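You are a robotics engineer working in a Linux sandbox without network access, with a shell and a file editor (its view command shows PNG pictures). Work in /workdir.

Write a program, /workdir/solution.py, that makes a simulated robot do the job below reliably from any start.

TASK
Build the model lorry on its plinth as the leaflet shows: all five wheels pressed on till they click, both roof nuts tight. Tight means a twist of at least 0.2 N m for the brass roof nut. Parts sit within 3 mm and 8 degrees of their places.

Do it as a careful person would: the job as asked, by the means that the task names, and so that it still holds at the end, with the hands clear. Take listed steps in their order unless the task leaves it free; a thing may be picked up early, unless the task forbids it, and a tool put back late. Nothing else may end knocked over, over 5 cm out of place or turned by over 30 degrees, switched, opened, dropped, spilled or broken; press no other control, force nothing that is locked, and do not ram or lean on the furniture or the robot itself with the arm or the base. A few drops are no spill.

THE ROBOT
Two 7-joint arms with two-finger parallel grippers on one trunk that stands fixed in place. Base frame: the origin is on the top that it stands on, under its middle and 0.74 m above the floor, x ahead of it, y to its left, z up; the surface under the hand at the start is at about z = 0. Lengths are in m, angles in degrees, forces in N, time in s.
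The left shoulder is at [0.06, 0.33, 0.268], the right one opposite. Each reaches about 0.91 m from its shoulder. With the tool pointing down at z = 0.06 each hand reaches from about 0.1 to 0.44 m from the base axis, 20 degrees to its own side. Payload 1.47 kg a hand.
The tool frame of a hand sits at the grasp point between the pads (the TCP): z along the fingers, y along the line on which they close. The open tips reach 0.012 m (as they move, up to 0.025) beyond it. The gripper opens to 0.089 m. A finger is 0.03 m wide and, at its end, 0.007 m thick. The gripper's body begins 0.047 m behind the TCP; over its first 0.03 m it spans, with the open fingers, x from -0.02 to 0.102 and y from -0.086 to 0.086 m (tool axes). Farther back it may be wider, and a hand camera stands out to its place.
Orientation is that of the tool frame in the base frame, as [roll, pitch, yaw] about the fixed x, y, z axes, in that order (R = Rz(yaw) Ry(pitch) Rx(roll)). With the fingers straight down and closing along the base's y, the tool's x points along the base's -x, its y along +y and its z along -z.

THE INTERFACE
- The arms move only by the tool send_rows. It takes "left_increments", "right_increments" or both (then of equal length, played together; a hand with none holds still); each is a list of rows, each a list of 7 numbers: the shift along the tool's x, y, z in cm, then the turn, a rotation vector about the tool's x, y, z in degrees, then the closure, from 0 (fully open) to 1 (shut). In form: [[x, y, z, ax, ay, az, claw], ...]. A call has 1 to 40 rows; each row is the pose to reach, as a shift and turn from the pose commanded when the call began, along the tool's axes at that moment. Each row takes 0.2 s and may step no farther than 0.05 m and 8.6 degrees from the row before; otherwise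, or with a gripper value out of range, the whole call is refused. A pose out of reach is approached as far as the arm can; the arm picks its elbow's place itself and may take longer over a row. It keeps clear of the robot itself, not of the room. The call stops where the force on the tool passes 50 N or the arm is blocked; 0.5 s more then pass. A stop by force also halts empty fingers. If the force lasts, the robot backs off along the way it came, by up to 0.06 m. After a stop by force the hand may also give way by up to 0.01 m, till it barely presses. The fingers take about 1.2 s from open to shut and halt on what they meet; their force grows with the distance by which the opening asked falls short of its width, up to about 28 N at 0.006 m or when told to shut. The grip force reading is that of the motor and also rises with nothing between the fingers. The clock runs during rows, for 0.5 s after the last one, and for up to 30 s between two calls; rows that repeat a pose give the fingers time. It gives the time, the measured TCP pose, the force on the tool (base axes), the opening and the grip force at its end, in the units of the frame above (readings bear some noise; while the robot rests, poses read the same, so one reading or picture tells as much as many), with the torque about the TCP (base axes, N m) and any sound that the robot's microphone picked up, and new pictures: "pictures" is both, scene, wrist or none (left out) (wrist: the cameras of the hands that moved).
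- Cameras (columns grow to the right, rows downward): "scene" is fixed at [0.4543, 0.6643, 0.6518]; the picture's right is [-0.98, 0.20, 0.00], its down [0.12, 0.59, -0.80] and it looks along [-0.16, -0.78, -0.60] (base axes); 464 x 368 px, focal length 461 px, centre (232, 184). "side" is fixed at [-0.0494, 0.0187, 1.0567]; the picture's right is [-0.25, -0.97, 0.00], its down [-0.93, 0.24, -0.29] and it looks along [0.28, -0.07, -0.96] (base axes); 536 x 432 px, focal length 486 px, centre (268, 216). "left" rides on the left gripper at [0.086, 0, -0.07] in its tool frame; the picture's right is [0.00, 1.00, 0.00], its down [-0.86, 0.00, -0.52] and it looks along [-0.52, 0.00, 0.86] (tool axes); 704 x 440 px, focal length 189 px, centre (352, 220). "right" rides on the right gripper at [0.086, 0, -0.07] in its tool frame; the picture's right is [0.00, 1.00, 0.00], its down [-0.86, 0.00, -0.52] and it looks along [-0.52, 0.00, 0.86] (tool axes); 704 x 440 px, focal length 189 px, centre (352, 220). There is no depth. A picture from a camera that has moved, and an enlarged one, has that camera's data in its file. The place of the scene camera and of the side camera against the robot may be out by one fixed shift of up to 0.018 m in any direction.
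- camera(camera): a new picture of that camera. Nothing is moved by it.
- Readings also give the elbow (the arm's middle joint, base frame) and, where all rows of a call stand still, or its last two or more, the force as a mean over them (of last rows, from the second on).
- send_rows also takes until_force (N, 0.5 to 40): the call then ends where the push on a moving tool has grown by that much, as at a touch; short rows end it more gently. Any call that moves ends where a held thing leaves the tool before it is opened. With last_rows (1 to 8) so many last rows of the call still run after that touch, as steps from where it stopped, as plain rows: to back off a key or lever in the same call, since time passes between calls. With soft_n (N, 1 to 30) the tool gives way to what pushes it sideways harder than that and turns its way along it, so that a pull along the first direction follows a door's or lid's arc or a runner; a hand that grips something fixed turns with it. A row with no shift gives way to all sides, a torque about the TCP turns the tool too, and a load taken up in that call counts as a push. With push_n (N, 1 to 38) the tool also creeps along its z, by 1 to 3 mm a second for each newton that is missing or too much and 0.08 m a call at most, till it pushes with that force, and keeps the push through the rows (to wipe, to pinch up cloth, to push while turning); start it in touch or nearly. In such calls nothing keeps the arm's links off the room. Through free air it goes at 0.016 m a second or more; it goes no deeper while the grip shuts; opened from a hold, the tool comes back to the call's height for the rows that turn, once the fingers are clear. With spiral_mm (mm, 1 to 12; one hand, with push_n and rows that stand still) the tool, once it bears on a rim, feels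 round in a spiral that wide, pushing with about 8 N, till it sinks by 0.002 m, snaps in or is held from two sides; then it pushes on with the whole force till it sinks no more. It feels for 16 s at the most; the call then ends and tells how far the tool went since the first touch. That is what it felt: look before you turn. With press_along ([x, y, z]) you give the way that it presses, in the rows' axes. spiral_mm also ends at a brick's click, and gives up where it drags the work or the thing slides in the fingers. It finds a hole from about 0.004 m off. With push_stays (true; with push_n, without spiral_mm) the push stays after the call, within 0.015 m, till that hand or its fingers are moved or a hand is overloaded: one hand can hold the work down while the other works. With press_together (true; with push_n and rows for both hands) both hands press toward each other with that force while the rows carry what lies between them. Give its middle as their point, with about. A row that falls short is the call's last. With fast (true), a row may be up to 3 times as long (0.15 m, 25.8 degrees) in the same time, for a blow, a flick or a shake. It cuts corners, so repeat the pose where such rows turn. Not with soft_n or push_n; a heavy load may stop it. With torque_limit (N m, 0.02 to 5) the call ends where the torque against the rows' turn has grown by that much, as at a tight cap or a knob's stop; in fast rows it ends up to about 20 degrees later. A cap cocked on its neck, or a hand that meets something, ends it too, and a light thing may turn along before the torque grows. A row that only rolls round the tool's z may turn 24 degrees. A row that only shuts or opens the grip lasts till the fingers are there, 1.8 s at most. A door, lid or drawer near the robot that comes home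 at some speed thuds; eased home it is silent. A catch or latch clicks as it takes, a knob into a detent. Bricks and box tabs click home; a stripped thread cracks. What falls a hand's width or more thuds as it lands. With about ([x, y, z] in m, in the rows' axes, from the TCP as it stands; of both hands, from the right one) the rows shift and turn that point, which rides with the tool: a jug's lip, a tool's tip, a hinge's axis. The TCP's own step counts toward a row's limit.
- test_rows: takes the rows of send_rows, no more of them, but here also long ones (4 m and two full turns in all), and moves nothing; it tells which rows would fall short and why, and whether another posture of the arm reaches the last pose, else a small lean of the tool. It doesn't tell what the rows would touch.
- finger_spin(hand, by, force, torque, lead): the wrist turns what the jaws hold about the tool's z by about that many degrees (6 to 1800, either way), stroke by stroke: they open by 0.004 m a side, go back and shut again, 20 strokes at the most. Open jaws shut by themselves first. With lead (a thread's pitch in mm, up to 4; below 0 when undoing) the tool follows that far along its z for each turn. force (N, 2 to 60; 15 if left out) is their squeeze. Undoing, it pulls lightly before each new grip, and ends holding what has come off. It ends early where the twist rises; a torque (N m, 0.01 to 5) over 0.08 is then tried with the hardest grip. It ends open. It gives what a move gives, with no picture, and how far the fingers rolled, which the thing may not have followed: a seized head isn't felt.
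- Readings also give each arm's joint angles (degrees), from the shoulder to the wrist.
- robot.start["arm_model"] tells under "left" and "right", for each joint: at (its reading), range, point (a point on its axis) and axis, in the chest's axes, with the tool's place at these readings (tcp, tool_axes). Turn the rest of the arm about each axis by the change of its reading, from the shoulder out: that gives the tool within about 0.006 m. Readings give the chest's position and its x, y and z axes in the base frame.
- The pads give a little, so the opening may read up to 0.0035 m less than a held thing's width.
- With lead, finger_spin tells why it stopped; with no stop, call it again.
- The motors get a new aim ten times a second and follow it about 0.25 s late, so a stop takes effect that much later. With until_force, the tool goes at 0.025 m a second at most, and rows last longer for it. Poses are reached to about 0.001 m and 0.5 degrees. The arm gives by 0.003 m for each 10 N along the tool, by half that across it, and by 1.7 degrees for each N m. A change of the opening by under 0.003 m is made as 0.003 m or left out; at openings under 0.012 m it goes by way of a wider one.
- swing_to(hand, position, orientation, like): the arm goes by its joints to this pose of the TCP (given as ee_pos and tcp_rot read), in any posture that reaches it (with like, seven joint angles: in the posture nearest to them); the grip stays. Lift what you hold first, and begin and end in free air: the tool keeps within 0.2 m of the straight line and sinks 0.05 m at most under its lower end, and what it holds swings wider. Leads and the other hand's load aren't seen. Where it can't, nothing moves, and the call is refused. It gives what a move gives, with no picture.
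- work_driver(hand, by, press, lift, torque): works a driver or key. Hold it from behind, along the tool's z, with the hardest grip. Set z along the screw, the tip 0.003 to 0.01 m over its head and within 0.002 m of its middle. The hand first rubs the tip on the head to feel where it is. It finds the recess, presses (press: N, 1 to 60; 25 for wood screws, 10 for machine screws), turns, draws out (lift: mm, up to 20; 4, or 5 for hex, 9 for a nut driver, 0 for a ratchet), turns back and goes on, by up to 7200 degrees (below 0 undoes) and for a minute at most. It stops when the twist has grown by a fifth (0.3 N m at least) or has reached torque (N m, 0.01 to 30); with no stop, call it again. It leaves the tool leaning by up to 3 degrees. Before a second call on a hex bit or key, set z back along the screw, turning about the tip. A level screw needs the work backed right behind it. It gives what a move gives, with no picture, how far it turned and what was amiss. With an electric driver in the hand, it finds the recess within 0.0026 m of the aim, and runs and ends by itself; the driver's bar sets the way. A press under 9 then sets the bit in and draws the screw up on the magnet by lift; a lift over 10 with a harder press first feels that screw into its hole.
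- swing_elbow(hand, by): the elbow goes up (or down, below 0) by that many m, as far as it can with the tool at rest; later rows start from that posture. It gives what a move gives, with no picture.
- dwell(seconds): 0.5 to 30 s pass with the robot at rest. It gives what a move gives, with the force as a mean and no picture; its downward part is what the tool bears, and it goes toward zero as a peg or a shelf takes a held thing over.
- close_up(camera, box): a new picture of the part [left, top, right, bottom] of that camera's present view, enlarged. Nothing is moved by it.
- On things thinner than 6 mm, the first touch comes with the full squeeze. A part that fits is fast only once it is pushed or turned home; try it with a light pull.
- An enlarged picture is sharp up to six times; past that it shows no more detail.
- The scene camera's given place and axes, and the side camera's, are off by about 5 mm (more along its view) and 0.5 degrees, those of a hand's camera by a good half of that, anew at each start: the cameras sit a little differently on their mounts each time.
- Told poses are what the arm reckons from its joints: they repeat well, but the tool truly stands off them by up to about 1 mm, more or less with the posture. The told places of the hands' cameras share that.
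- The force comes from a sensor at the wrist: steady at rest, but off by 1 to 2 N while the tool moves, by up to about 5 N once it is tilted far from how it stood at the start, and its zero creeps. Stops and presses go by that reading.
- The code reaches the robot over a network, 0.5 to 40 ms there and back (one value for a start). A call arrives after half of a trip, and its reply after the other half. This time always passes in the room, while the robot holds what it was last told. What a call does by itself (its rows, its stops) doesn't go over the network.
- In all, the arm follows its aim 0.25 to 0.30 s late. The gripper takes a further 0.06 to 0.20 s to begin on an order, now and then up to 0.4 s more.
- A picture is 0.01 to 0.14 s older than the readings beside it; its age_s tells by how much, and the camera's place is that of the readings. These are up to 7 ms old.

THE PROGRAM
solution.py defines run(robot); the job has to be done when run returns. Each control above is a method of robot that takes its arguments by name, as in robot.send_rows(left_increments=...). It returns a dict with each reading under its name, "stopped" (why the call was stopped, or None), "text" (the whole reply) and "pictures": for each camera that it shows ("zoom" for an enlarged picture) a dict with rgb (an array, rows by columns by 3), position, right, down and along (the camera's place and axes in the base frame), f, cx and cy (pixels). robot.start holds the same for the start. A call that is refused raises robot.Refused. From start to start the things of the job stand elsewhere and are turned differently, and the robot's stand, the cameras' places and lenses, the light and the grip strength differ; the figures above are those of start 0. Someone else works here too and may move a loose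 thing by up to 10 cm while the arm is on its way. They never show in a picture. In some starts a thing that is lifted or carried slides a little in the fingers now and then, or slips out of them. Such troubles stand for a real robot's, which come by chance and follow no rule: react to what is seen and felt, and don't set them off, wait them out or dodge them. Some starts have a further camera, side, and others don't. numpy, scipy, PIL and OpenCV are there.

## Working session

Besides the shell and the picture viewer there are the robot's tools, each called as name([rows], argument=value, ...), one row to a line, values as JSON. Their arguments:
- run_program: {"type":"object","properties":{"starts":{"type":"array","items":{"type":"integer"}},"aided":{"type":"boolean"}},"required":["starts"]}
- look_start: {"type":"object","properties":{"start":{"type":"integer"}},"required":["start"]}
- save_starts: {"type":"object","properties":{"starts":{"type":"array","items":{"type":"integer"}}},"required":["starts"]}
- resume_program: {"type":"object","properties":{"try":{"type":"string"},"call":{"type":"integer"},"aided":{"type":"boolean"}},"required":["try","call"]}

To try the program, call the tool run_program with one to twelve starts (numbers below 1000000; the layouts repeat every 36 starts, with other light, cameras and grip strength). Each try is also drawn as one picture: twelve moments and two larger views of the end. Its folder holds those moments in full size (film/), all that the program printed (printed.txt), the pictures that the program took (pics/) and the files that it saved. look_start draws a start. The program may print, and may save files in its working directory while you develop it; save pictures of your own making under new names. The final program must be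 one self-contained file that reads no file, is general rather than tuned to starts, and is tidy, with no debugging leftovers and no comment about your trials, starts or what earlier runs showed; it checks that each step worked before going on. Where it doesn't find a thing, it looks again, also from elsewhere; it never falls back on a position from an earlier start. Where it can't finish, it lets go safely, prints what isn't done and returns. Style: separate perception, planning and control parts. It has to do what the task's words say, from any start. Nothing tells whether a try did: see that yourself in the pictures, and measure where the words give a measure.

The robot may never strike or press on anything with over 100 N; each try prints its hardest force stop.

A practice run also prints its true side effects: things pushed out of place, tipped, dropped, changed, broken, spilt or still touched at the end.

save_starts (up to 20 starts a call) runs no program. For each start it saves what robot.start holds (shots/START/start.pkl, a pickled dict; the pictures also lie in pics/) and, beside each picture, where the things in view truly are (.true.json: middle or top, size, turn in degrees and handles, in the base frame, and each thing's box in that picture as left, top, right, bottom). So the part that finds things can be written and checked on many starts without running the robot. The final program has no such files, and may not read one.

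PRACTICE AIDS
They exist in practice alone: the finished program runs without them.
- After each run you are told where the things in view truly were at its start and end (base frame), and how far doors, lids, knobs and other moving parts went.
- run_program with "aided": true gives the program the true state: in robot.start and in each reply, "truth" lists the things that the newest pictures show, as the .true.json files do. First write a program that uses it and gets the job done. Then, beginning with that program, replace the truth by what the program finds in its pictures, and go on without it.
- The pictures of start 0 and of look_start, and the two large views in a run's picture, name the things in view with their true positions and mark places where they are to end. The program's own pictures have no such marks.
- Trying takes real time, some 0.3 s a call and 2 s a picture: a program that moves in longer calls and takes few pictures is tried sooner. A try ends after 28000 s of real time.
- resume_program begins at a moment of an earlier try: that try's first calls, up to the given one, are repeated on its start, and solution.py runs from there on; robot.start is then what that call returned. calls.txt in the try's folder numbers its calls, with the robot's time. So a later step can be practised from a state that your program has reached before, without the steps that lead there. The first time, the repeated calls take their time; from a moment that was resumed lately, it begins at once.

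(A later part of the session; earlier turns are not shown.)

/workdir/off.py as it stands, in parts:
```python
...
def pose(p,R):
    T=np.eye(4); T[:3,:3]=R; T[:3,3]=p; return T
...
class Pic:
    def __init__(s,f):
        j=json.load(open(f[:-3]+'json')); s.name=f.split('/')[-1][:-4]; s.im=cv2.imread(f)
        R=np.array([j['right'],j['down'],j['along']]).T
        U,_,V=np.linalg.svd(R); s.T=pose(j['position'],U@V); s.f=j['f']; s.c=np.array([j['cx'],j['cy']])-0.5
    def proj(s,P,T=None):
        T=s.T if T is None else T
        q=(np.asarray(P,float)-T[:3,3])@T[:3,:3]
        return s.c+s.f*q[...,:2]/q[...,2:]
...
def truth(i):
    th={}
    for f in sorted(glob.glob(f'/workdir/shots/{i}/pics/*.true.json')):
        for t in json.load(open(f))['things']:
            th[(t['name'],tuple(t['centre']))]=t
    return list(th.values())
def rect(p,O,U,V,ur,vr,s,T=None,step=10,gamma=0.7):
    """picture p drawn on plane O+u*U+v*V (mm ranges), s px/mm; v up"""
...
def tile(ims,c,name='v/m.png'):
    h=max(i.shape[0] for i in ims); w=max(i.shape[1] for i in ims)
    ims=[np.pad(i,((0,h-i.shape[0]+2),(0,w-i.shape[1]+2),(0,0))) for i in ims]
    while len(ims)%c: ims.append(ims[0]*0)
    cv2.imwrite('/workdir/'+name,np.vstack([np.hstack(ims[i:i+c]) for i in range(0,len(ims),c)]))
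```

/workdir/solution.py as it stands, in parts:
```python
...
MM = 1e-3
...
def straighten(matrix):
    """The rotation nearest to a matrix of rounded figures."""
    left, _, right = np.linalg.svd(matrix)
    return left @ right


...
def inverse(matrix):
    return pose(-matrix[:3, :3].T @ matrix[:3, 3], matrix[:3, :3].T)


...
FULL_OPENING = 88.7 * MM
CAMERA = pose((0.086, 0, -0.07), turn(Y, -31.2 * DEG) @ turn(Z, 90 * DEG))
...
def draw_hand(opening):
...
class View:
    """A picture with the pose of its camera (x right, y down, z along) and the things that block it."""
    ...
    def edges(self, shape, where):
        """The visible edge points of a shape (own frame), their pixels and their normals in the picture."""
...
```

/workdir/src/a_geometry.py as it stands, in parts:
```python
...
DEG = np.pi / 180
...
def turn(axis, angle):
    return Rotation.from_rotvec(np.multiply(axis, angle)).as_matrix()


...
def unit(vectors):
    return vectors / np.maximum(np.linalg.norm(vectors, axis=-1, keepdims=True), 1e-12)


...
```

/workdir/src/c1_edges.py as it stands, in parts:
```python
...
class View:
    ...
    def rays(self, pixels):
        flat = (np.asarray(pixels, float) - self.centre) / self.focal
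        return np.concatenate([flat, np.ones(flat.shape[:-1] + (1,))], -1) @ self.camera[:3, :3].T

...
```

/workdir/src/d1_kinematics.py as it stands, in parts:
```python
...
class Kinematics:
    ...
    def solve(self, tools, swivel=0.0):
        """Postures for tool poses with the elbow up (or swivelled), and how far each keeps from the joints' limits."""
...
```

run_program(starts=[2,4,9,10,21,27])

```text
start 2: the program ran to its end; ended at 28 s after 19 calls; force stops 0; side effects: none; picture: runs/012_start2/film.png
truly, at the start (base frame, m): lorry chassis middle [0.31, -0.35, 0.067], turned -90.0 degrees; small clockwork unit middle [0.425, -0.041, 0.019], turned 126.0 degrees; teal bonnet middle [0.183, -0.372, 0.016], turned 86.0 degrees; brass radiator middle [0.353, 0.027, 0.021], turned 164.0 degrees; red cab seat middle [0.41, -0.243, 0.02], turned 62.0 degrees; cream cab roof middle [0.423, -0.374, 0.005], turned 128.0 degrees; wooden load bed middle [0.401, -0.604, 0.025], turned -98.0 degrees; teal sideboard middle [0.063, -0.471, 0.024], turned -97.0 degrees; teal sideboard middle [0.099, -0.476, 0.024], turned -97.0 degrees; cream tailboard middle [0.135, -0.481, 0.024], turned -97.0 degrees; lorry wheel middle [0.204, -0.091, 0.026], turned -96.0 degrees; lorry wheel middle [0.196, -0.167, 0.026], turned -96.0 degrees; lorry wheel middle [0.25, -0.096, 0.026], turned -96.0 degrees; lorry wheel middle [0.241, -0.172, 0.026], turned -96.0 degrees; steering wheel middle [0.509, -0.067, 0.005], turned 157.0 degrees; brass roof nut middle [0.509, -0.695, 0.007], turned -128.0 degrees
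truly, at the end (base frame, m): lorry chassis middle [0.31, -0.35, 0.067], turned -90.0 degrees; small clockwork unit middle [0.425, -0.041, 0.019], turned 126.0 degrees; teal bonnet middle [0.183, -0.372, 0.016], turned 86.0 degrees; brass radiator middle [0.353, 0.027, 0.021], turned 164.0 degrees; red cab seat middle [0.41, -0.243, 0.02], turned 62.0 degrees; cream cab roof middle [0.423, -0.374, 0.005], turned 128.0 degrees; wooden load bed middle [0.401, -0.604, 0.025], turned -98.0 degrees; teal sideboard middle [0.063, -0.471, 0.024], turned -97.0 degrees; teal sideboard middle [0.099, -0.476, 0.024], turned -97.0 degrees; cream tailboard middle [0.135, -0.481, 0.024], turned -97.0 degrees; lorry wheel middle [0.204, -0.091, 0.026], turned -96.0 degrees; lorry wheel middle [0.196, -0.167, 0.026], turned -96.0 degrees; lorry wheel middle [0.25, -0.096, 0.026], turned -96.0 degrees; lorry wheel middle [0.241, -0.172, 0.026], turned -96.0 degrees; steering wheel middle [0.509, -0.067, 0.005], turned 157.0 degrees; brass roof nut middle [0.509, -0.695, 0.007], turned -128.0 degrees
left [ -0. -35.   0.  97.   0. 118. -90.] 0.006 [0.0012 0.0025] None 2.5
right [ -0. -46.   0. 133.   0.  93. -90.] 0.026 [0.0005 0.0039] None 6.8
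right [ -0. -46.   0. 133.   0.  93.  90.] 0.029 [0.0003 0.0039] None 11.2
right [  0. -35.   0.  97.   0. 118. -90.] 0.014 [0.0007 0.0052] None 15.6
left [ 46. -25.   0. 119.   0.  86. 136.] 0.057 [0.0008 0.0065] None 21.5
left [ 46. -25.   0. 119.   0.  86. -44.] 0.004 [0.0006 0.0017] None 25.9
left [ -0. -35.   0.  97.   0. 118. -90.] 0.005 [0.0003 0.0052] None 27.7

start 4: the program ran to its end; ended at 26 s after 19 calls; force stops 0; side effects: none; picture: runs/012_start4/film.png
truly, at the start (base frame, m): lorry chassis middle [0.186, -0.085, 0.067], turned 117.0 degrees; small clockwork unit middle [0.371, 0.103, 0.019], turned 109.0 degrees; teal bonnet middle [0.562, 0.149, 0.016], turned 34.0 degrees; brass radiator middle [0.492, -0.015, 0.021], turned -27.0 degrees; red cab seat middle [0.339, 0.019, 0.02], turned -39.0 degrees; cream cab roof middle [0.426, -0.15, 0.005], turned 34.0 degrees; wooden load bed middle [0.223, -0.294, 0.025], turned -81.0 degrees; teal sideboard middle [0.361, -0.263, 0.024], turned -119.0 degrees; teal sideboard middle [0.392, -0.281, 0.024], turned -119.0 degrees; cream tailboard middle [0.424, -0.299, 0.024], turned -119.0 degrees; lorry wheel middle [0.326, 0.276, 0.026], turned -115.0 degrees; lorry wheel middle [0.295, 0.207, 0.026], turned -115.0 degrees; lorry wheel middle [0.368, 0.257, 0.026], turned -115.0 degrees; lorry wheel middle [0.337, 0.188, 0.026], turned -115.0 degrees; steering wheel middle [0.408, 0.019, 0.005], turned -19.0 degrees; brass roof nut middle [0.332, -0.116, 0.007], turned 107.0 degrees
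truly, at the end (base frame, m): lorry chassis middle [0.186, -0.085, 0.067], turned 117.0 degrees; small clockwork unit middle [0.371, 0.103, 0.019], turned 109.0 degrees; teal bonnet middle [0.562, 0.149, 0.016], turned 34.0 degrees; brass radiator middle [0.492, -0.015, 0.021], turned -27.0 degrees; red cab seat middle [0.339, 0.019, 0.02], turned -39.0 degrees; cream cab roof middle [0.426, -0.15, 0.005], turned 34.0 degrees; wooden load bed middle [0.223, -0.294, 0.025], turned -81.0 degrees; teal sideboard middle [0.361, -0.263, 0.024], turned -119.0 degrees; teal sideboard middle [0.392, -0.281, 0.024], turned -119.0 degrees; cream tailboard middle [0.424, -0.299, 0.024], turned -119.0 degrees; lorry wheel middle [0.326, 0.276, 0.026], turned -115.0 degrees; lorry wheel middle [0.295, 0.207, 0.026], turned -115.0 degrees; lorry wheel middle [0.368, 0.257, 0.026], turned -115.0 degrees; lorry wheel middle [0.337, 0.188, 0.026], turned -115.0 degrees; steering wheel middle [0.408, 0.019, 0.005], turned -19.0 degrees; brass roof nut middle [0.332, -0.116, 0.007], turned 107.0 degrees
left [  0. -35.   0.  97.  -0. 118. -90.] 0.005 [0.0008 0.0049] None 2.6
right [ -0. -46.   0. 133.   0.  93. -90.] 0.023 [0.0005 0.0065] None 4.9
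right [ -0. -46.   0. 133.   0.  93.  90.] 0.036 [0.0002 0.0017] None 9.4
right [  0. -35.   0.  97.   0. 118. -90.] 0.009 [0.0009 0.0025] None 13.9
left [ 46. -25.   0. 119.  -0.  86. 136.] 0.054 [0.0005 0.0065] None 19.9
left [ 46. -25.   0. 119.  -0.  86. -44.] 0.003 [0.0001 0.0039] None 24.4
left [  0. -35.   0.  97.  -0. 118. -90.] 0.009 [0.0007 0.0055] None 26.3

start 9: the program ran to its end; ended at 26 s after 19 calls; force stops 0; side effects: none; picture: runs/012_start9/film.png
truly, at the start (base frame, m): lorry chassis middle [0.22, -0.372, 0.067], turned -81.0 degrees; small clockwork unit middle [0.471, -0.276, 0.019], turned -36.0 degrees; teal bonnet middle [0.354, -0.419, 0.016], turned 79.0 degrees; brass radiator middle [0.566, -0.107, 0.021], turned -31.0 degrees; red cab seat middle [0.448, -0.062, 0.02], turned -47.0 degrees; cream cab roof middle [0.439, -0.455, 0.005], turned 15.0 degrees; wooden load bed middle [0.458, -0.666, 0.025], turned -177.0 degrees; teal sideboard middle [0.235, -0.644, 0.024], turned -84.0 degrees; teal sideboard middle [0.271, -0.64, 0.024], turned -84.0 degrees; cream tailboard middle [0.307, -0.636, 0.024], turned -84.0 degrees; lorry wheel middle [0.267, -0.107, 0.026], turned -67.0 degrees; lorry wheel middle [0.296, -0.177, 0.026], turned -67.0 degrees; lorry wheel middle [0.309, -0.089, 0.026], turned -67.0 degrees; lorry wheel middle [0.338, -0.159, 0.026], turned -67.0 degrees; steering wheel middle [0.311, -0.014, 0.005], turned 142.0 degrees; brass roof nut middle [0.36, -0.49, 0.007], turned 40.0 degrees
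truly, at the end (base frame, m): lorry chassis middle [0.22, -0.372, 0.067], turned -81.0 degrees; small clockwork unit middle [0.471, -0.276, 0.019], turned -36.0 degrees; teal bonnet middle [0.354, -0.419, 0.016], turned 79.0 degrees; brass radiator middle [0.566, -0.107, 0.021], turned -31.0 degrees; red cab seat middle [0.448, -0.062, 0.02], turned -47.0 degrees; cream cab roof middle [0.439, -0.455, 0.005], turned 15.0 degrees; wooden load bed middle [0.458, -0.666, 0.025], turned -177.0 degrees; teal sideboard middle [0.235, -0.644, 0.024], turned -84.0 degrees; teal sideboard middle [0.271, -0.64, 0.024], turned -84.0 degrees; cream tailboard middle [0.307, -0.636, 0.024], turned -84.0 degrees; lorry wheel middle [0.267, -0.107, 0.026], turned -67.0 degrees; lorry wheel middle [0.296, -0.177, 0.026], turned -67.0 degrees; lorry wheel middle [0.309, -0.089, 0.026], turned -67.0 degrees; lorry wheel middle [0.338, -0.159, 0.026], turned -67.0 degrees; steering wheel middle [0.311, -0.014, 0.005], turned 142.0 degrees; brass roof nut middle [0.36, -0.49, 0.007], turned 40.0 degrees
left [  0. -35.   0.  97.   0. 118. -90.] 0.012 [0.0003 0.0065] None 1.9
right [ -0. -46.   0. 133.   0.  93. -90.] 0.02 [0.0004 0.0058] None 6.5
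right [  0. -46.   0. 133.   0.  93.  90.] 0.03 [0.0005 0.0017] None 10.8
right [ -0. -35.   0.  97.   0. 118. -90.] 0.011 [0.0002 0.0039] None 15.1
left [ 46. -25.   0. 119.   0.  86. 136.] 0.061 [0.0001 0.003 ] None 20.2
left [ 46. -25.   0. 119.   0.  86. -44.] 0.018 [0.0006 0.0035] None 24.5
left [  0. -35.   0.  97.   0. 118. -90.] 0.007 [0.0007 0.003 ] None 26.4

start 10: the program ran to its end; ended at 25 s after 19 calls; force stops 0; side effects: none; picture: runs/012_start10/film.png
truly, at the start (base frame, m): lorry chassis middle [0.359, -0.021, 0.067], turned 90.0 degrees; small clockwork unit middle [0.174, 0.148, 0.019], turned 180.0 degrees; teal bonnet middle [0.372, 0.193, 0.016], turned -85.0 degrees; brass radiator middle [0.285, 0.167, 0.021], turned 35.0 degrees; red cab seat middle [0.362, 0.306, 0.02], turned -58.0 degrees; cream cab roof middle [0.138, 0.019, 0.005], turned -2.0 degrees; wooden load bed middle [0.316, -0.409, 0.025], turned 175.0 degrees; teal sideboard middle [0.205, -0.217, 0.024], turned -87.0 degrees; teal sideboard middle [0.241, -0.215, 0.024], turned -87.0 degrees; cream tailboard middle [0.277, -0.213, 0.024], turned -87.0 degrees; lorry wheel middle [0.215, 0.326, 0.026], turned -86.0 degrees; lorry wheel middle [0.22, 0.25, 0.026], turned -86.0 degrees; lorry wheel middle [0.261, 0.329, 0.026], turned -86.0 degrees; lorry wheel middle [0.266, 0.253, 0.026], turned -86.0 degrees; steering wheel middle [0.136, 0.254, 0.005], turned 173.0 degrees; brass roof nut middle [0.447, -0.17, 0.007], turned -173.0 degrees
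truly, at the end (base frame, m): lorry chassis middle [0.359, -0.021, 0.067], turned 90.0 degrees; small clockwork unit middle [0.174, 0.148, 0.019], turned 180.0 degrees; teal bonnet middle [0.372, 0.193, 0.016], turned -85.0 degrees; brass radiator middle [0.285, 0.167, 0.021], turned 35.0 degrees; red cab seat middle [0.362, 0.306, 0.02], turned -58.0 degrees; cream cab roof middle [0.138, 0.019, 0.005], turned -2.0 degrees; wooden load bed middle [0.316, -0.409, 0.025], turned 175.0 degrees; teal sideboard middle [0.205, -0.217, 0.024], turned -87.0 degrees; teal sideboard middle [0.241, -0.215, 0.024], turned -87.0 degrees; cream tailboard middle [0.277, -0.213, 0.024], turned -87.0 degrees; lorry wheel middle [0.215, 0.326, 0.026], turned -86.0 degrees; lorry wheel middle [0.22, 0.25, 0.026], turned -86.0 degrees; lorry wheel middle [0.261, 0.329, 0.026], turned -86.0 degrees; lorry wheel middle [0.266, 0.253, 0.026], turned -86.0 degrees; steering wheel middle [0.136, 0.254, 0.005], turned 173.0 degrees; brass roof nut middle [0.447, -0.17, 0.007], turned -173.0 degrees
left [ -0. -35.   0.  97.   0. 118. -90.] 0.009 [0.0007 0.003 ] None 2.1
right [ -0. -46.   0. 133.   0.  93. -90.] 0.016 [0.0006 0.0017] None 4.4
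right [ -0. -46.   0. 133.   0.  93.  90.] 0.035 [0.0005 0.0025] None 8.8
right [ -0. -35.   0.  97.   0. 118. -90.] 0.009 [0.0005 0.0035] None 13.2
left [ 46. -25.   0. 119.   0.  86. 136.] 0.055 [0.0007 0.0039] None 18.4
left [ 46. -25.   0. 120.   0.  86. -44.] 0.004 [0.0002 0.003 ] None 22.7
left [ -0. -35.   0.  97.   0. 118. -90.] 0.007 [0.0005 0.0043] None 24.5

start 21: the program ran to its end; ended at 27 s after 19 calls; force stops 0; side effects: none; picture: runs/012_start21/film.png
truly, at the start (base frame, m): lorry chassis middle [0.36, -0.05, 0.067], turned -90.0 degrees; small clockwork unit middle [0.102, 0.003, 0.019], turned 45.0 degrees; teal bonnet middle [0.503, 0.298, 0.016], turned -4.0 degrees; brass radiator middle [0.372, 0.16, 0.021], turned 133.0 degrees; red cab seat middle [0.468, 0.087, 0.02], turned 3.0 degrees; cream cab roof middle [0.189, -0.001, 0.005], turned -13.0 degrees; wooden load bed middle [0.477, -0.294, 0.025], turned -14.0 degrees; teal sideboard middle [0.252, -0.323, 0.024], turned -50.0 degrees; teal sideboard middle [0.279, -0.299, 0.024], turned -50.0 degrees; cream tailboard middle [0.307, -0.276, 0.024], turned -50.0 degrees; lorry wheel middle [0.26, 0.266, 0.026], turned -101.0 degrees; lorry wheel middle [0.246, 0.191, 0.026], turned -101.0 degrees; lorry wheel middle [0.306, 0.257, 0.026], turned -101.0 degrees; lorry wheel middle [0.292, 0.182, 0.026], turned -101.0 degrees; steering wheel middle [0.254, 0.098, 0.005], turned -173.0 degrees; brass roof nut middle [0.436, -0.415, 0.007], turned 16.0 degrees
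truly, at the end (base frame, m): lorry chassis middle [0.36, -0.05, 0.067], turned -90.0 degrees; small clockwork unit middle [0.102, 0.003, 0.019], turned 45.0 degrees; teal bonnet middle [0.503, 0.298, 0.016], turned -4.0 degrees; brass radiator middle [0.372, 0.16, 0.021], turned 133.0 degrees; red cab seat middle [0.468, 0.087, 0.02], turned 3.0 degrees; cream cab roof middle [0.189, -0.001, 0.005], turned -13.0 degrees; wooden load bed middle [0.477, -0.294, 0.025], turned -14.0 degrees; teal sideboard middle [0.252, -0.323, 0.024], turned -50.0 degrees; teal sideboard middle [0.279, -0.299, 0.024], turned -50.0 degrees; cream tailboard middle [0.307, -0.276, 0.024], turned -50.0 degrees; lorry wheel middle [0.26, 0.266, 0.026], turned -101.0 degrees; lorry wheel middle [0.246, 0.191, 0.026], turned -101.0 degrees; lorry wheel middle [0.306, 0.257, 0.026], turned -101.0 degrees; lorry wheel middle [0.292, 0.182, 0.026], turned -101.0 degrees; steering wheel middle [0.254, 0.098, 0.005], turned -173.0 degrees; brass roof nut middle [0.436, -0.415, 0.007], turned 16.0 degrees
left [  0. -35.   0.  97.   0. 118. -90.] 0.012 [0.0005 0.0017] None 1.8
right [ -0. -46.   0. 133.  -0.  93. -90.] 0.024 [0.0004 0.0017] None 6.9
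right [  0. -46.   0. 133.  -0.  93.  90.] 0.04 [0.0006 0.0025] None 11.3
right [ -0. -35.   0.  97.  -0. 118. -90.] 0.01 [0.0004 0.0043] None 15.6
left [ 46. -25.   0. 119.   0.  86. 136.] 0.06 [0.0007 0.0052] None 20.8
left [ 46. -25.   0. 119.   0.  86. -44.] 0.025 [0.0004 0.0025] None 25.2
left [  0. -35.   0.  97.   0. 118. -90.] 0.012 [0.0006 0.0039] None 27.0

start 27: the program ran to its end; ended at 26 s after 19 calls; force stops 0; side effects: none; picture: runs/012_start27/film.png
truly, at the start (base frame, m): lorry chassis middle [0.207, -0.485, 0.067], turned -20.0 degrees; small clockwork unit middle [0.463, -0.317, 0.019], turned -6.0 degrees; teal bonnet middle [0.55, -0.203, 0.016], turned -59.0 degrees; brass radiator middle [0.414, -0.13, 0.021], turned -72.0 degrees; red cab seat middle [0.266, -0.068, 0.02], turned 1.0 degrees; cream cab roof middle [0.447, -0.42, 0.005], turned 80.0 degrees; wooden load bed middle [0.082, -0.654, 0.025], turned 116.0 degrees; teal sideboard middle [0.289, -0.678, 0.024], turned -102.0 degrees; teal sideboard middle [0.324, -0.686, 0.024], turned -102.0 degrees; cream tailboard middle [0.359, -0.694, 0.024], turned -102.0 degrees; lorry wheel middle [0.237, -0.174, 0.026], turned -102.0 degrees; lorry wheel middle [0.221, -0.248, 0.026], turned -102.0 degrees; lorry wheel middle [0.282, -0.183, 0.026], turned -102.0 degrees; lorry wheel middle [0.266, -0.257, 0.026], turned -102.0 degrees; steering wheel middle [0.401, -0.266, 0.005], turned -135.0 degrees; brass roof nut middle [0.379, -0.458, 0.007], turned 107.0 degrees
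truly, at the end (base frame, m): lorry chassis middle [0.207, -0.485, 0.067], turned -20.0 degrees; small clockwork unit middle [0.463, -0.317, 0.019], turned -6.0 degrees; teal bonnet middle [0.55, -0.203, 0.016], turned -59.0 degrees; brass radiator middle [0.414, -0.13, 0.021], turned -72.0 degrees; red cab seat middle [0.266, -0.068, 0.02], turned 1.0 degrees; cream cab roof middle [0.447, -0.42, 0.005], turned 80.0 degrees; wooden load bed middle [0.082, -0.654, 0.025], turned 116.0 degrees; teal sideboard middle [0.289, -0.678, 0.024], turned -102.0 degrees; teal sideboard middle [0.324, -0.686, 0.024], turned -102.0 degrees; cream tailboard middle [0.359, -0.694, 0.024], turned -102.0 degrees; lorry wheel middle [0.237, -0.174, 0.026], turned -102.0 degrees; lorry wheel middle [0.221, -0.248, 0.026], turned -102.0 degrees; lorry wheel middle [0.282, -0.183, 0.026], turned -102.0 degrees; lorry wheel middle [0.266, -0.257, 0.026], turned -102.0 degrees; steering wheel middle [0.401, -0.266, 0.005], turned -135.0 degrees; brass roof nut middle [0.379, -0.458, 0.007], turned 107.0 degrees
left [  0. -35.   0.  97.  -0. 118. -90.] 0.014 [0.0009 0.0017] None 1.8
right [ -0. -46.   0. 132.  -0.  93. -90.] 0.029 [0.0002 0.    ] None 6.1
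right [ -0. -46.   0. 133.  -0.  93.  90.] 0.034 [0.0005 0.0017] None 10.4
right [  0. -35.   0.  97.  -0. 118. -90.] 0.005 [0.0004 0.    ] None 14.8
left [ 46. -25.   0. 119.  -0.  86. 136.] 0.062 [0.0007 0.0043] None 20.0
left [ 46. -25.   0. 119.  -0.  86. -44.] 0.042 [0.0004 0.0039] None 24.4
left [  0. -35.   0.  97.  -0. 118. -90.] 0.012 [0.0005 0.0025] None 26.1
```

```bash
cd /workdir; ls runs runs/012*/pics
```

```text
runs:
003_start0
004_start0
005_start0
006_start0
007_start0
008_start0
009_start0
010_start0
011_start0
012_start10
012_start2
012_start21
012_start27
012_start4
012_start9

runs/012_start10/pics:
000_left.json
000_left.png
000_right.json
000_right.png
000_scene.json
000_scene.png
000_side.json
000_side.png
003_right.json
003_right.png
004_zoom.json
004_zoom.png
005_zoom.json
005_zoom.png
008_right.json
008_right.png
009_zoom.json
009_zoom.png
010_zoom.json
010_zoom.png
014_left.json
014_left.png
015_zoom.json
015_zoom.png
016_zoom.json
016_zoom.png
018_left.json
018_left.png
019_zoom.json
019_zoom.png
020_zoom.json
020_zoom.png

runs/012_start2/pics:
000_left.json
000_left.png
000_right.json
000_right.png
000_scene.json
000_scene.png
000_side.json
000_side.png
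004_right.json
004_right.png
005_zoom.json
005_zoom.png
006_zoom.json
006_zoom.png
008_right.json
008_right.png
009_zoom.json
009_zoom.png
010_zoom.json
010_zoom.png
015_left.json
015_left.png
016_zoom.json
016_zoom.png
017_zoom.json
017_zoom.png
019_left.json
019_left.png
020_zoom.json
020_zoom.png
021_zoom.json
021_zoom.png

runs/012_start21/pics:
000_left.json
000_left.png
000_right.json
000_right.png
000_scene.json
000_scene.png
000_side.json
000_side.png
004_right.json
004_right.png
005_zoom.json
005_zoom.png
006_zoom.json
006_zoom.png
008_right.json
008_right.png
009_zoom.json
009_zoom.png
010_zoom.json
010_zoom.png
015_left.json
015_left.png
016_zoom.json
016_zoom.png
017_zoom.json
017_zoom.png
019_left.json
019_left.png
020_zoom.json
020_zoom.png
021_zoom.json
021_zoom.png

runs/012_start27/pics:
000_left.json
000_left.png
000_right.json
000_right.png
000_scene.json
000_scene.png
000_side.json
000_side.png
004_right.json
004_right.png
005_zoom.json
005_zoom.png
006_zoom.json
006_zoom.png
008_right.json
008_right.png
009_zoom.json
009_zoom.png
010_zoom.json
010_zoom.png
015_left.json
015_left.png
016_zoom.json
016_zoom.png
017_zoom.json
017_zoom.png
019_left.json
019_left.png
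020_zoom.json
020_zoom.png
021_zoom.json
021_zoom.png

runs/012_start4/pics:
000_left.json
000_left.png
000_right.json
000_right.png
000_scene.json
000_scene.png
000_side.json
000_side.png
003_right.json
003_right.png
004_zoom.json
004_zoom.png
006_zoom.json
006_zoom.png
008_right.json
008_right.png
009_zoom.json
009_zoom.png
010_zoom.json
010_zoom.png
015_left.json
015_left.png
016_zoom.json
016_zoom.png
017_zoom.json
017_zoom.png
019_left.json
019_left.png
020_zoom.json
020_zoom.png
021_zoom.json
021_zoom.png

runs/012_start9/pics:
000_left.json
000_left.png
000_right.json
000_right.png
000_scene.json
000_scene.png
000_side.json
000_side.png
004_right.json
004_right.png
005_zoom.json
005_zoom.png
006_zoom.json
006_zoom.png
008_right.json
008_right.png
009_zoom.json
009_zoom.png
010_zoom.json
010_zoom.png
015_left.json
015_left.png
016_zoom.json
016_zoom.png
017_zoom.json
017_zoom.png
019_left.json
019_left.png
020_zoom.json
020_zoom.png
021_zoom.json
021_zoom.png
```

```bash
cd /workdir && cat > lab.py <<'EOF'
"""offline helpers on top of the built solution"""
import sys,glob,json,pickle,time,re,os,importlib
sys.path.insert(0,'/workdir')
import numpy as np, cv2
from solution import *
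from off import tile, truth
np.set_printoptions(precision=4,suppress=True,linewidth=170)
def load(f,opening=FULL_OPENING):
    j=json.load(open(f[:-3]+'json')); im=cv2.imread(f)[...,::-1].copy()
    cam=pose(j['position'],straighten(np.transpose([j['right'],j['down'],j['along']])))
    v=View(im,cam,j['f'],(j['cx']-.5,j['cy']-.5),[(draw_hand(opening),cam@inverse(CAMERA),-1.5*MM)]); v.name=f.split('/')[-1][:-4]; return v
def files(run,pat='*'):
    return sorted([f for f in glob.glob(f'/workdir/runs/{run}/pics/{pat}.png') if not re.search('scene|side',f.split('/')[-1])],key=lambda f:int(f.split('/')[-1].split('_')[0]))
def bgr(v): return v.rgb[...,::-1].copy()
def overlay(im,v,shape,T,col=(0,255,255)):
    for p in v.edges(shape,T)[1]: im[int(round(p[1])),int(round(p[0]))]=col
    return im
def start(i): return pickle.load(open(f'/workdir/shots/{i%36}/start.pkl','rb'))
EOF
python - <<'EOF'
from lab import *
tile([bgr(load(f)) for f in files('012_start21') if 'zoom' not in f]+[bgr(load(f)) for f in files('012_start21','*zoom')[:2]],2)
EOF
```

```text
(no output)
```

View /workdir/v/m.png

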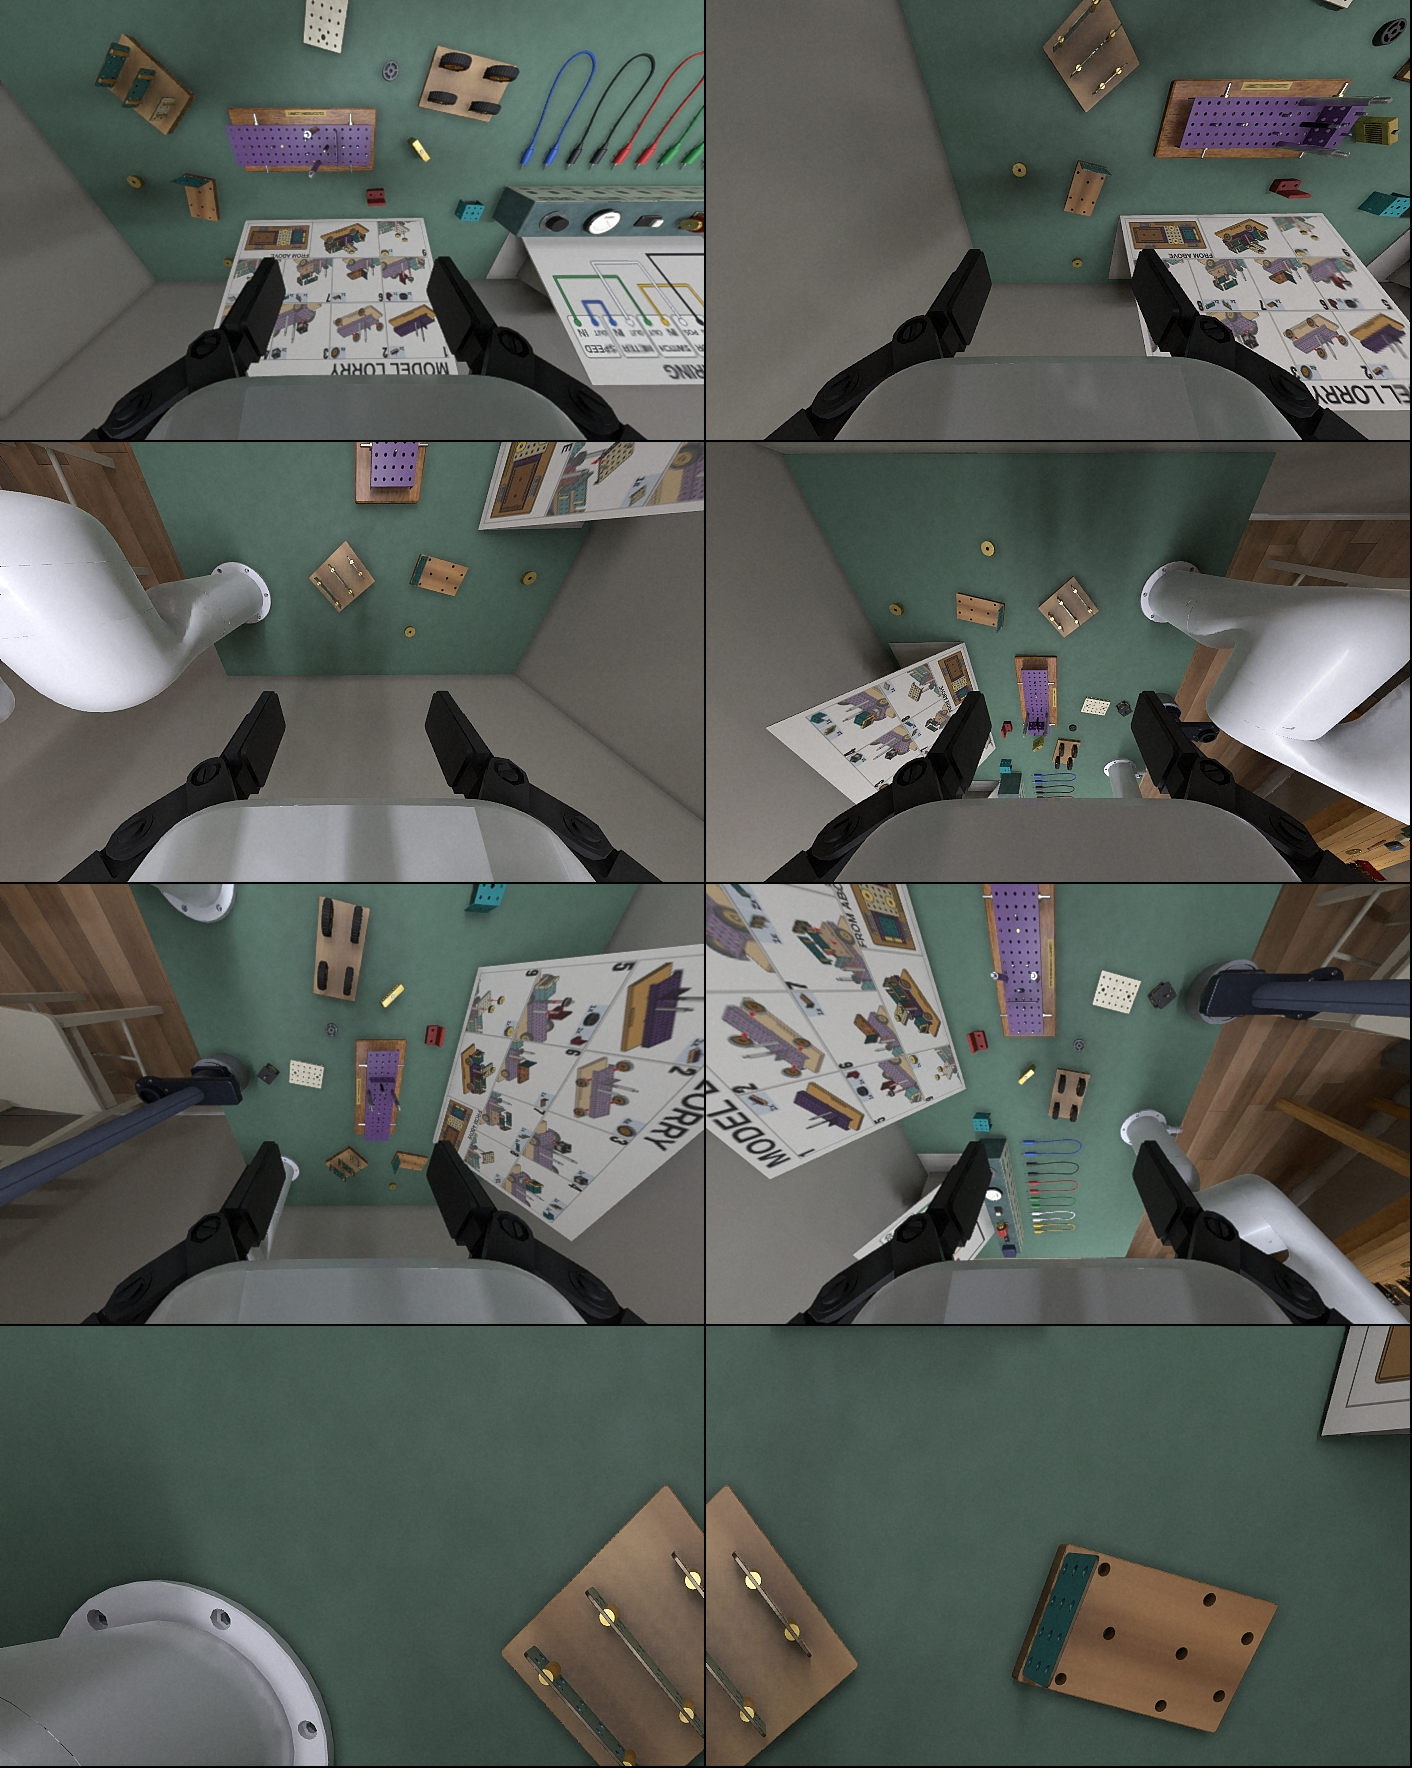

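```bash
cd /workdir && cat > exp/m1.py <<'EOF'
from lab import *
V=[load(f) for f in files('012_start21') if 'zoom' not in f]
def tri(obs):
    A=np.zeros((3,3)); b=np.zeros(3)
    for v,p in obs:
        d=unit(v.rays(p)); M=np.eye(3)-np.outer(d,d); A+=M; b+=M@v.camera[:3,3]
    return np.linalg.solve(A,b)
print('top right',tri([(V[3],(61,286)),(V[4],(575,356))]),'foot right',tri([(V[3],(260,201)),(V[0],(246,220))]))
def tone(rgb):
    t=np.log(cv2.GaussianBlur(rgb.astype(np.float32),(0,0),0.8)+4)
    return np.dstack([t[...,1]-t[...,0],t[...,1]-t[...,2],t[...,1]])
for i in range(36):
    out=[]
    for c in ('left','right'):
        v=load(f'/workdir/shots/{i}/pics/000_{c}.png') if os.path.exists(f'/workdir/shots/{i}/pics/000_{c}.png') else load(glob.glob(f'/workdir/shots/{i}/pics/*{c}.png')[0])
        t=tone(v.rgb).reshape(-1,3); g=t[(t[:,0]>0.1)&(t[:,1]>-0.05)&(t[:,2]>3.4)]
        m=np.median(g,0); n=g[np.linalg.norm(g[:,:2]-m[:2],axis=1)<0.15]
        out+= [m.round(2), n.std(0).round(3), np.percentile(n[:,2]-m[2],[1,99]).round(2)]
    if i%2==0: print(i,*out)
EOF
python -m exp.m1
```

```text
top right [ 0.6883 -0.2088  0.2639] foot right [ 0.5309 -0.2129  0.0086]
0 [0.13 0.26 4.61] [0.014 0.023 0.221] [-0.82  0.24] [0.16 0.26 4.79] [0.015 0.018 0.173] [-0.49  0.23]
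2 [0.21 0.12 4.78] [0.024 0.032 0.161] [-0.77  0.16] [0.18 0.13 4.66] [0.019 0.018 0.252] [-0.81  0.3 ]
4 [0.25 0.15 5.  ] [0.028 0.031 0.244] [-0.8   0.19] [0.23 0.17 5.01] [0.02  0.018 0.206] [-0.77  0.13]
6 [0.21 0.17 4.6 ] [0.022 0.03  0.209] [-0.78  0.22] [0.2  0.15 4.59] [0.017 0.017 0.19 ] [-0.6   0.25]
8 [0.18 0.15 4.72] [0.019 0.031 0.25 ] [-0.78  0.29] [0.16 0.23 4.72] [0.015 0.017 0.213] [-0.77  0.23]
10 [0.18 0.14 4.54] [0.022 0.033 0.238] [-0.87  0.22] [0.25 0.1  4.6 ] [0.023 0.02  0.226] [-0.66  0.19]
12 [0.2  0.2  4.83] [0.019 0.027 0.215] [-0.69  0.25] [0.14 0.22 4.48] [0.012 0.016 0.185] [-0.57  0.24]
14 [0.26 0.13 4.87] [0.029 0.03  0.203] [-0.87  0.2 ] [0.22 0.16 4.76] [0.02  0.016 0.211] [-0.8   0.23]
16 [0.2  0.16 4.97] [0.019 0.029 0.216] [-0.71  0.22] [0.2  0.16 4.86] [0.019 0.021 0.229] [-0.71  0.25]
18 [0.22 0.12 4.72] [0.021 0.028 0.212] [-0.67  0.23] [ 0.13 -0.    4.83] [0.026 0.019 0.276] [-1.39  0.55]
20 [0.17 0.2  4.68] [0.018 0.028 0.226] [-0.85  0.24] [0.17 0.2  4.63] [0.019 0.018 0.195] [-0.78  0.26]
22 [0.23 0.16 4.74] [0.026 0.032 0.227] [-0.81  0.24] [0.2  0.19 4.86] [0.017 0.02  0.194] [-0.51  0.27]
24 [0.2  0.18 4.72] [0.021 0.029 0.207] [-0.76  0.24] [0.24 0.15 4.48] [0.022 0.018 0.208] [-0.68  0.28]
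26 [0.28 0.1  4.82] [0.028 0.029 0.242] [-0.79  0.26] [0.23 0.15 4.8 ] [0.023 0.021 0.209] [-0.75  0.24]
28 [0.17 0.2  4.85] [0.018 0.031 0.227] [-0.83  0.18] [0.2  0.19 4.86] [0.021 0.022 0.214] [-0.79  0.21]
30 [0.22 0.17 4.61] [0.022 0.029 0.214] [-0.69  0.23] [0.23 0.2  4.63] [0.021 0.022 0.219] [-0.68  0.27]
32 [0.21 0.17 4.79] [0.021 0.028 0.221] [-0.71  0.25] [0.25 0.17 4.72] [0.024 0.02  0.225] [-0.7   0.29]
34 [0.18 0.17 4.69] [0.02  0.028 0.206] [-0.8   0.21] [0.18 0.17 4.66] [0.016 0.017 0.187] [-0.78  0.21]
```

```bash
cd /workdir && cat > exp/m2.py <<'EOF'
from lab import *
from off import Pic, rect
ims=[]
for run,i in (('012_start21',21),('012_start10',10),('012_start4',4)):
    th=truth(i)
    for key,z in (('lorry wheel',0.012),('board',0.016)):
        L=[t for t in th if key in t['name']]; c=np.mean([t['centre'] for t in L],0); yaw=[v for k,v in L[0].items() if 'yaw' in k or 'turn' in k][0]*DEG
        best=None
        for f in files(run,'*zoom'):
            p=Pic(f); uv=p.proj(np.array([c[0],c[1],z])+[[.06,.06,0],[-.06,.06,0],[.06,-.06,0],[-.06,-.06,0]]); m=min(uv.min(),(704-uv[:,0]).min(),(440-uv[:,1]).min())
            if best is None or m>best[0]: best=(m,p)
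        ims.append(rect(best[1],[c[0],c[1],z],turn(Z,yaw)@X,turn(Z,yaw)@Y,(-85,85),(-70,70),3.4))
tile(ims,2)
print(th[0])
EOF
python -m exp.m2
```

```text
{'name': 'lorry chassis', 'centre': [0.186, -0.085, 0.067], 'size': [0.256, 0.11, 0.133], 'yaw': 117.0, 'tilt': 0, 'foot_top_z': [0.0, 0.133], 'box': [247, 231, 366, 371]}
```

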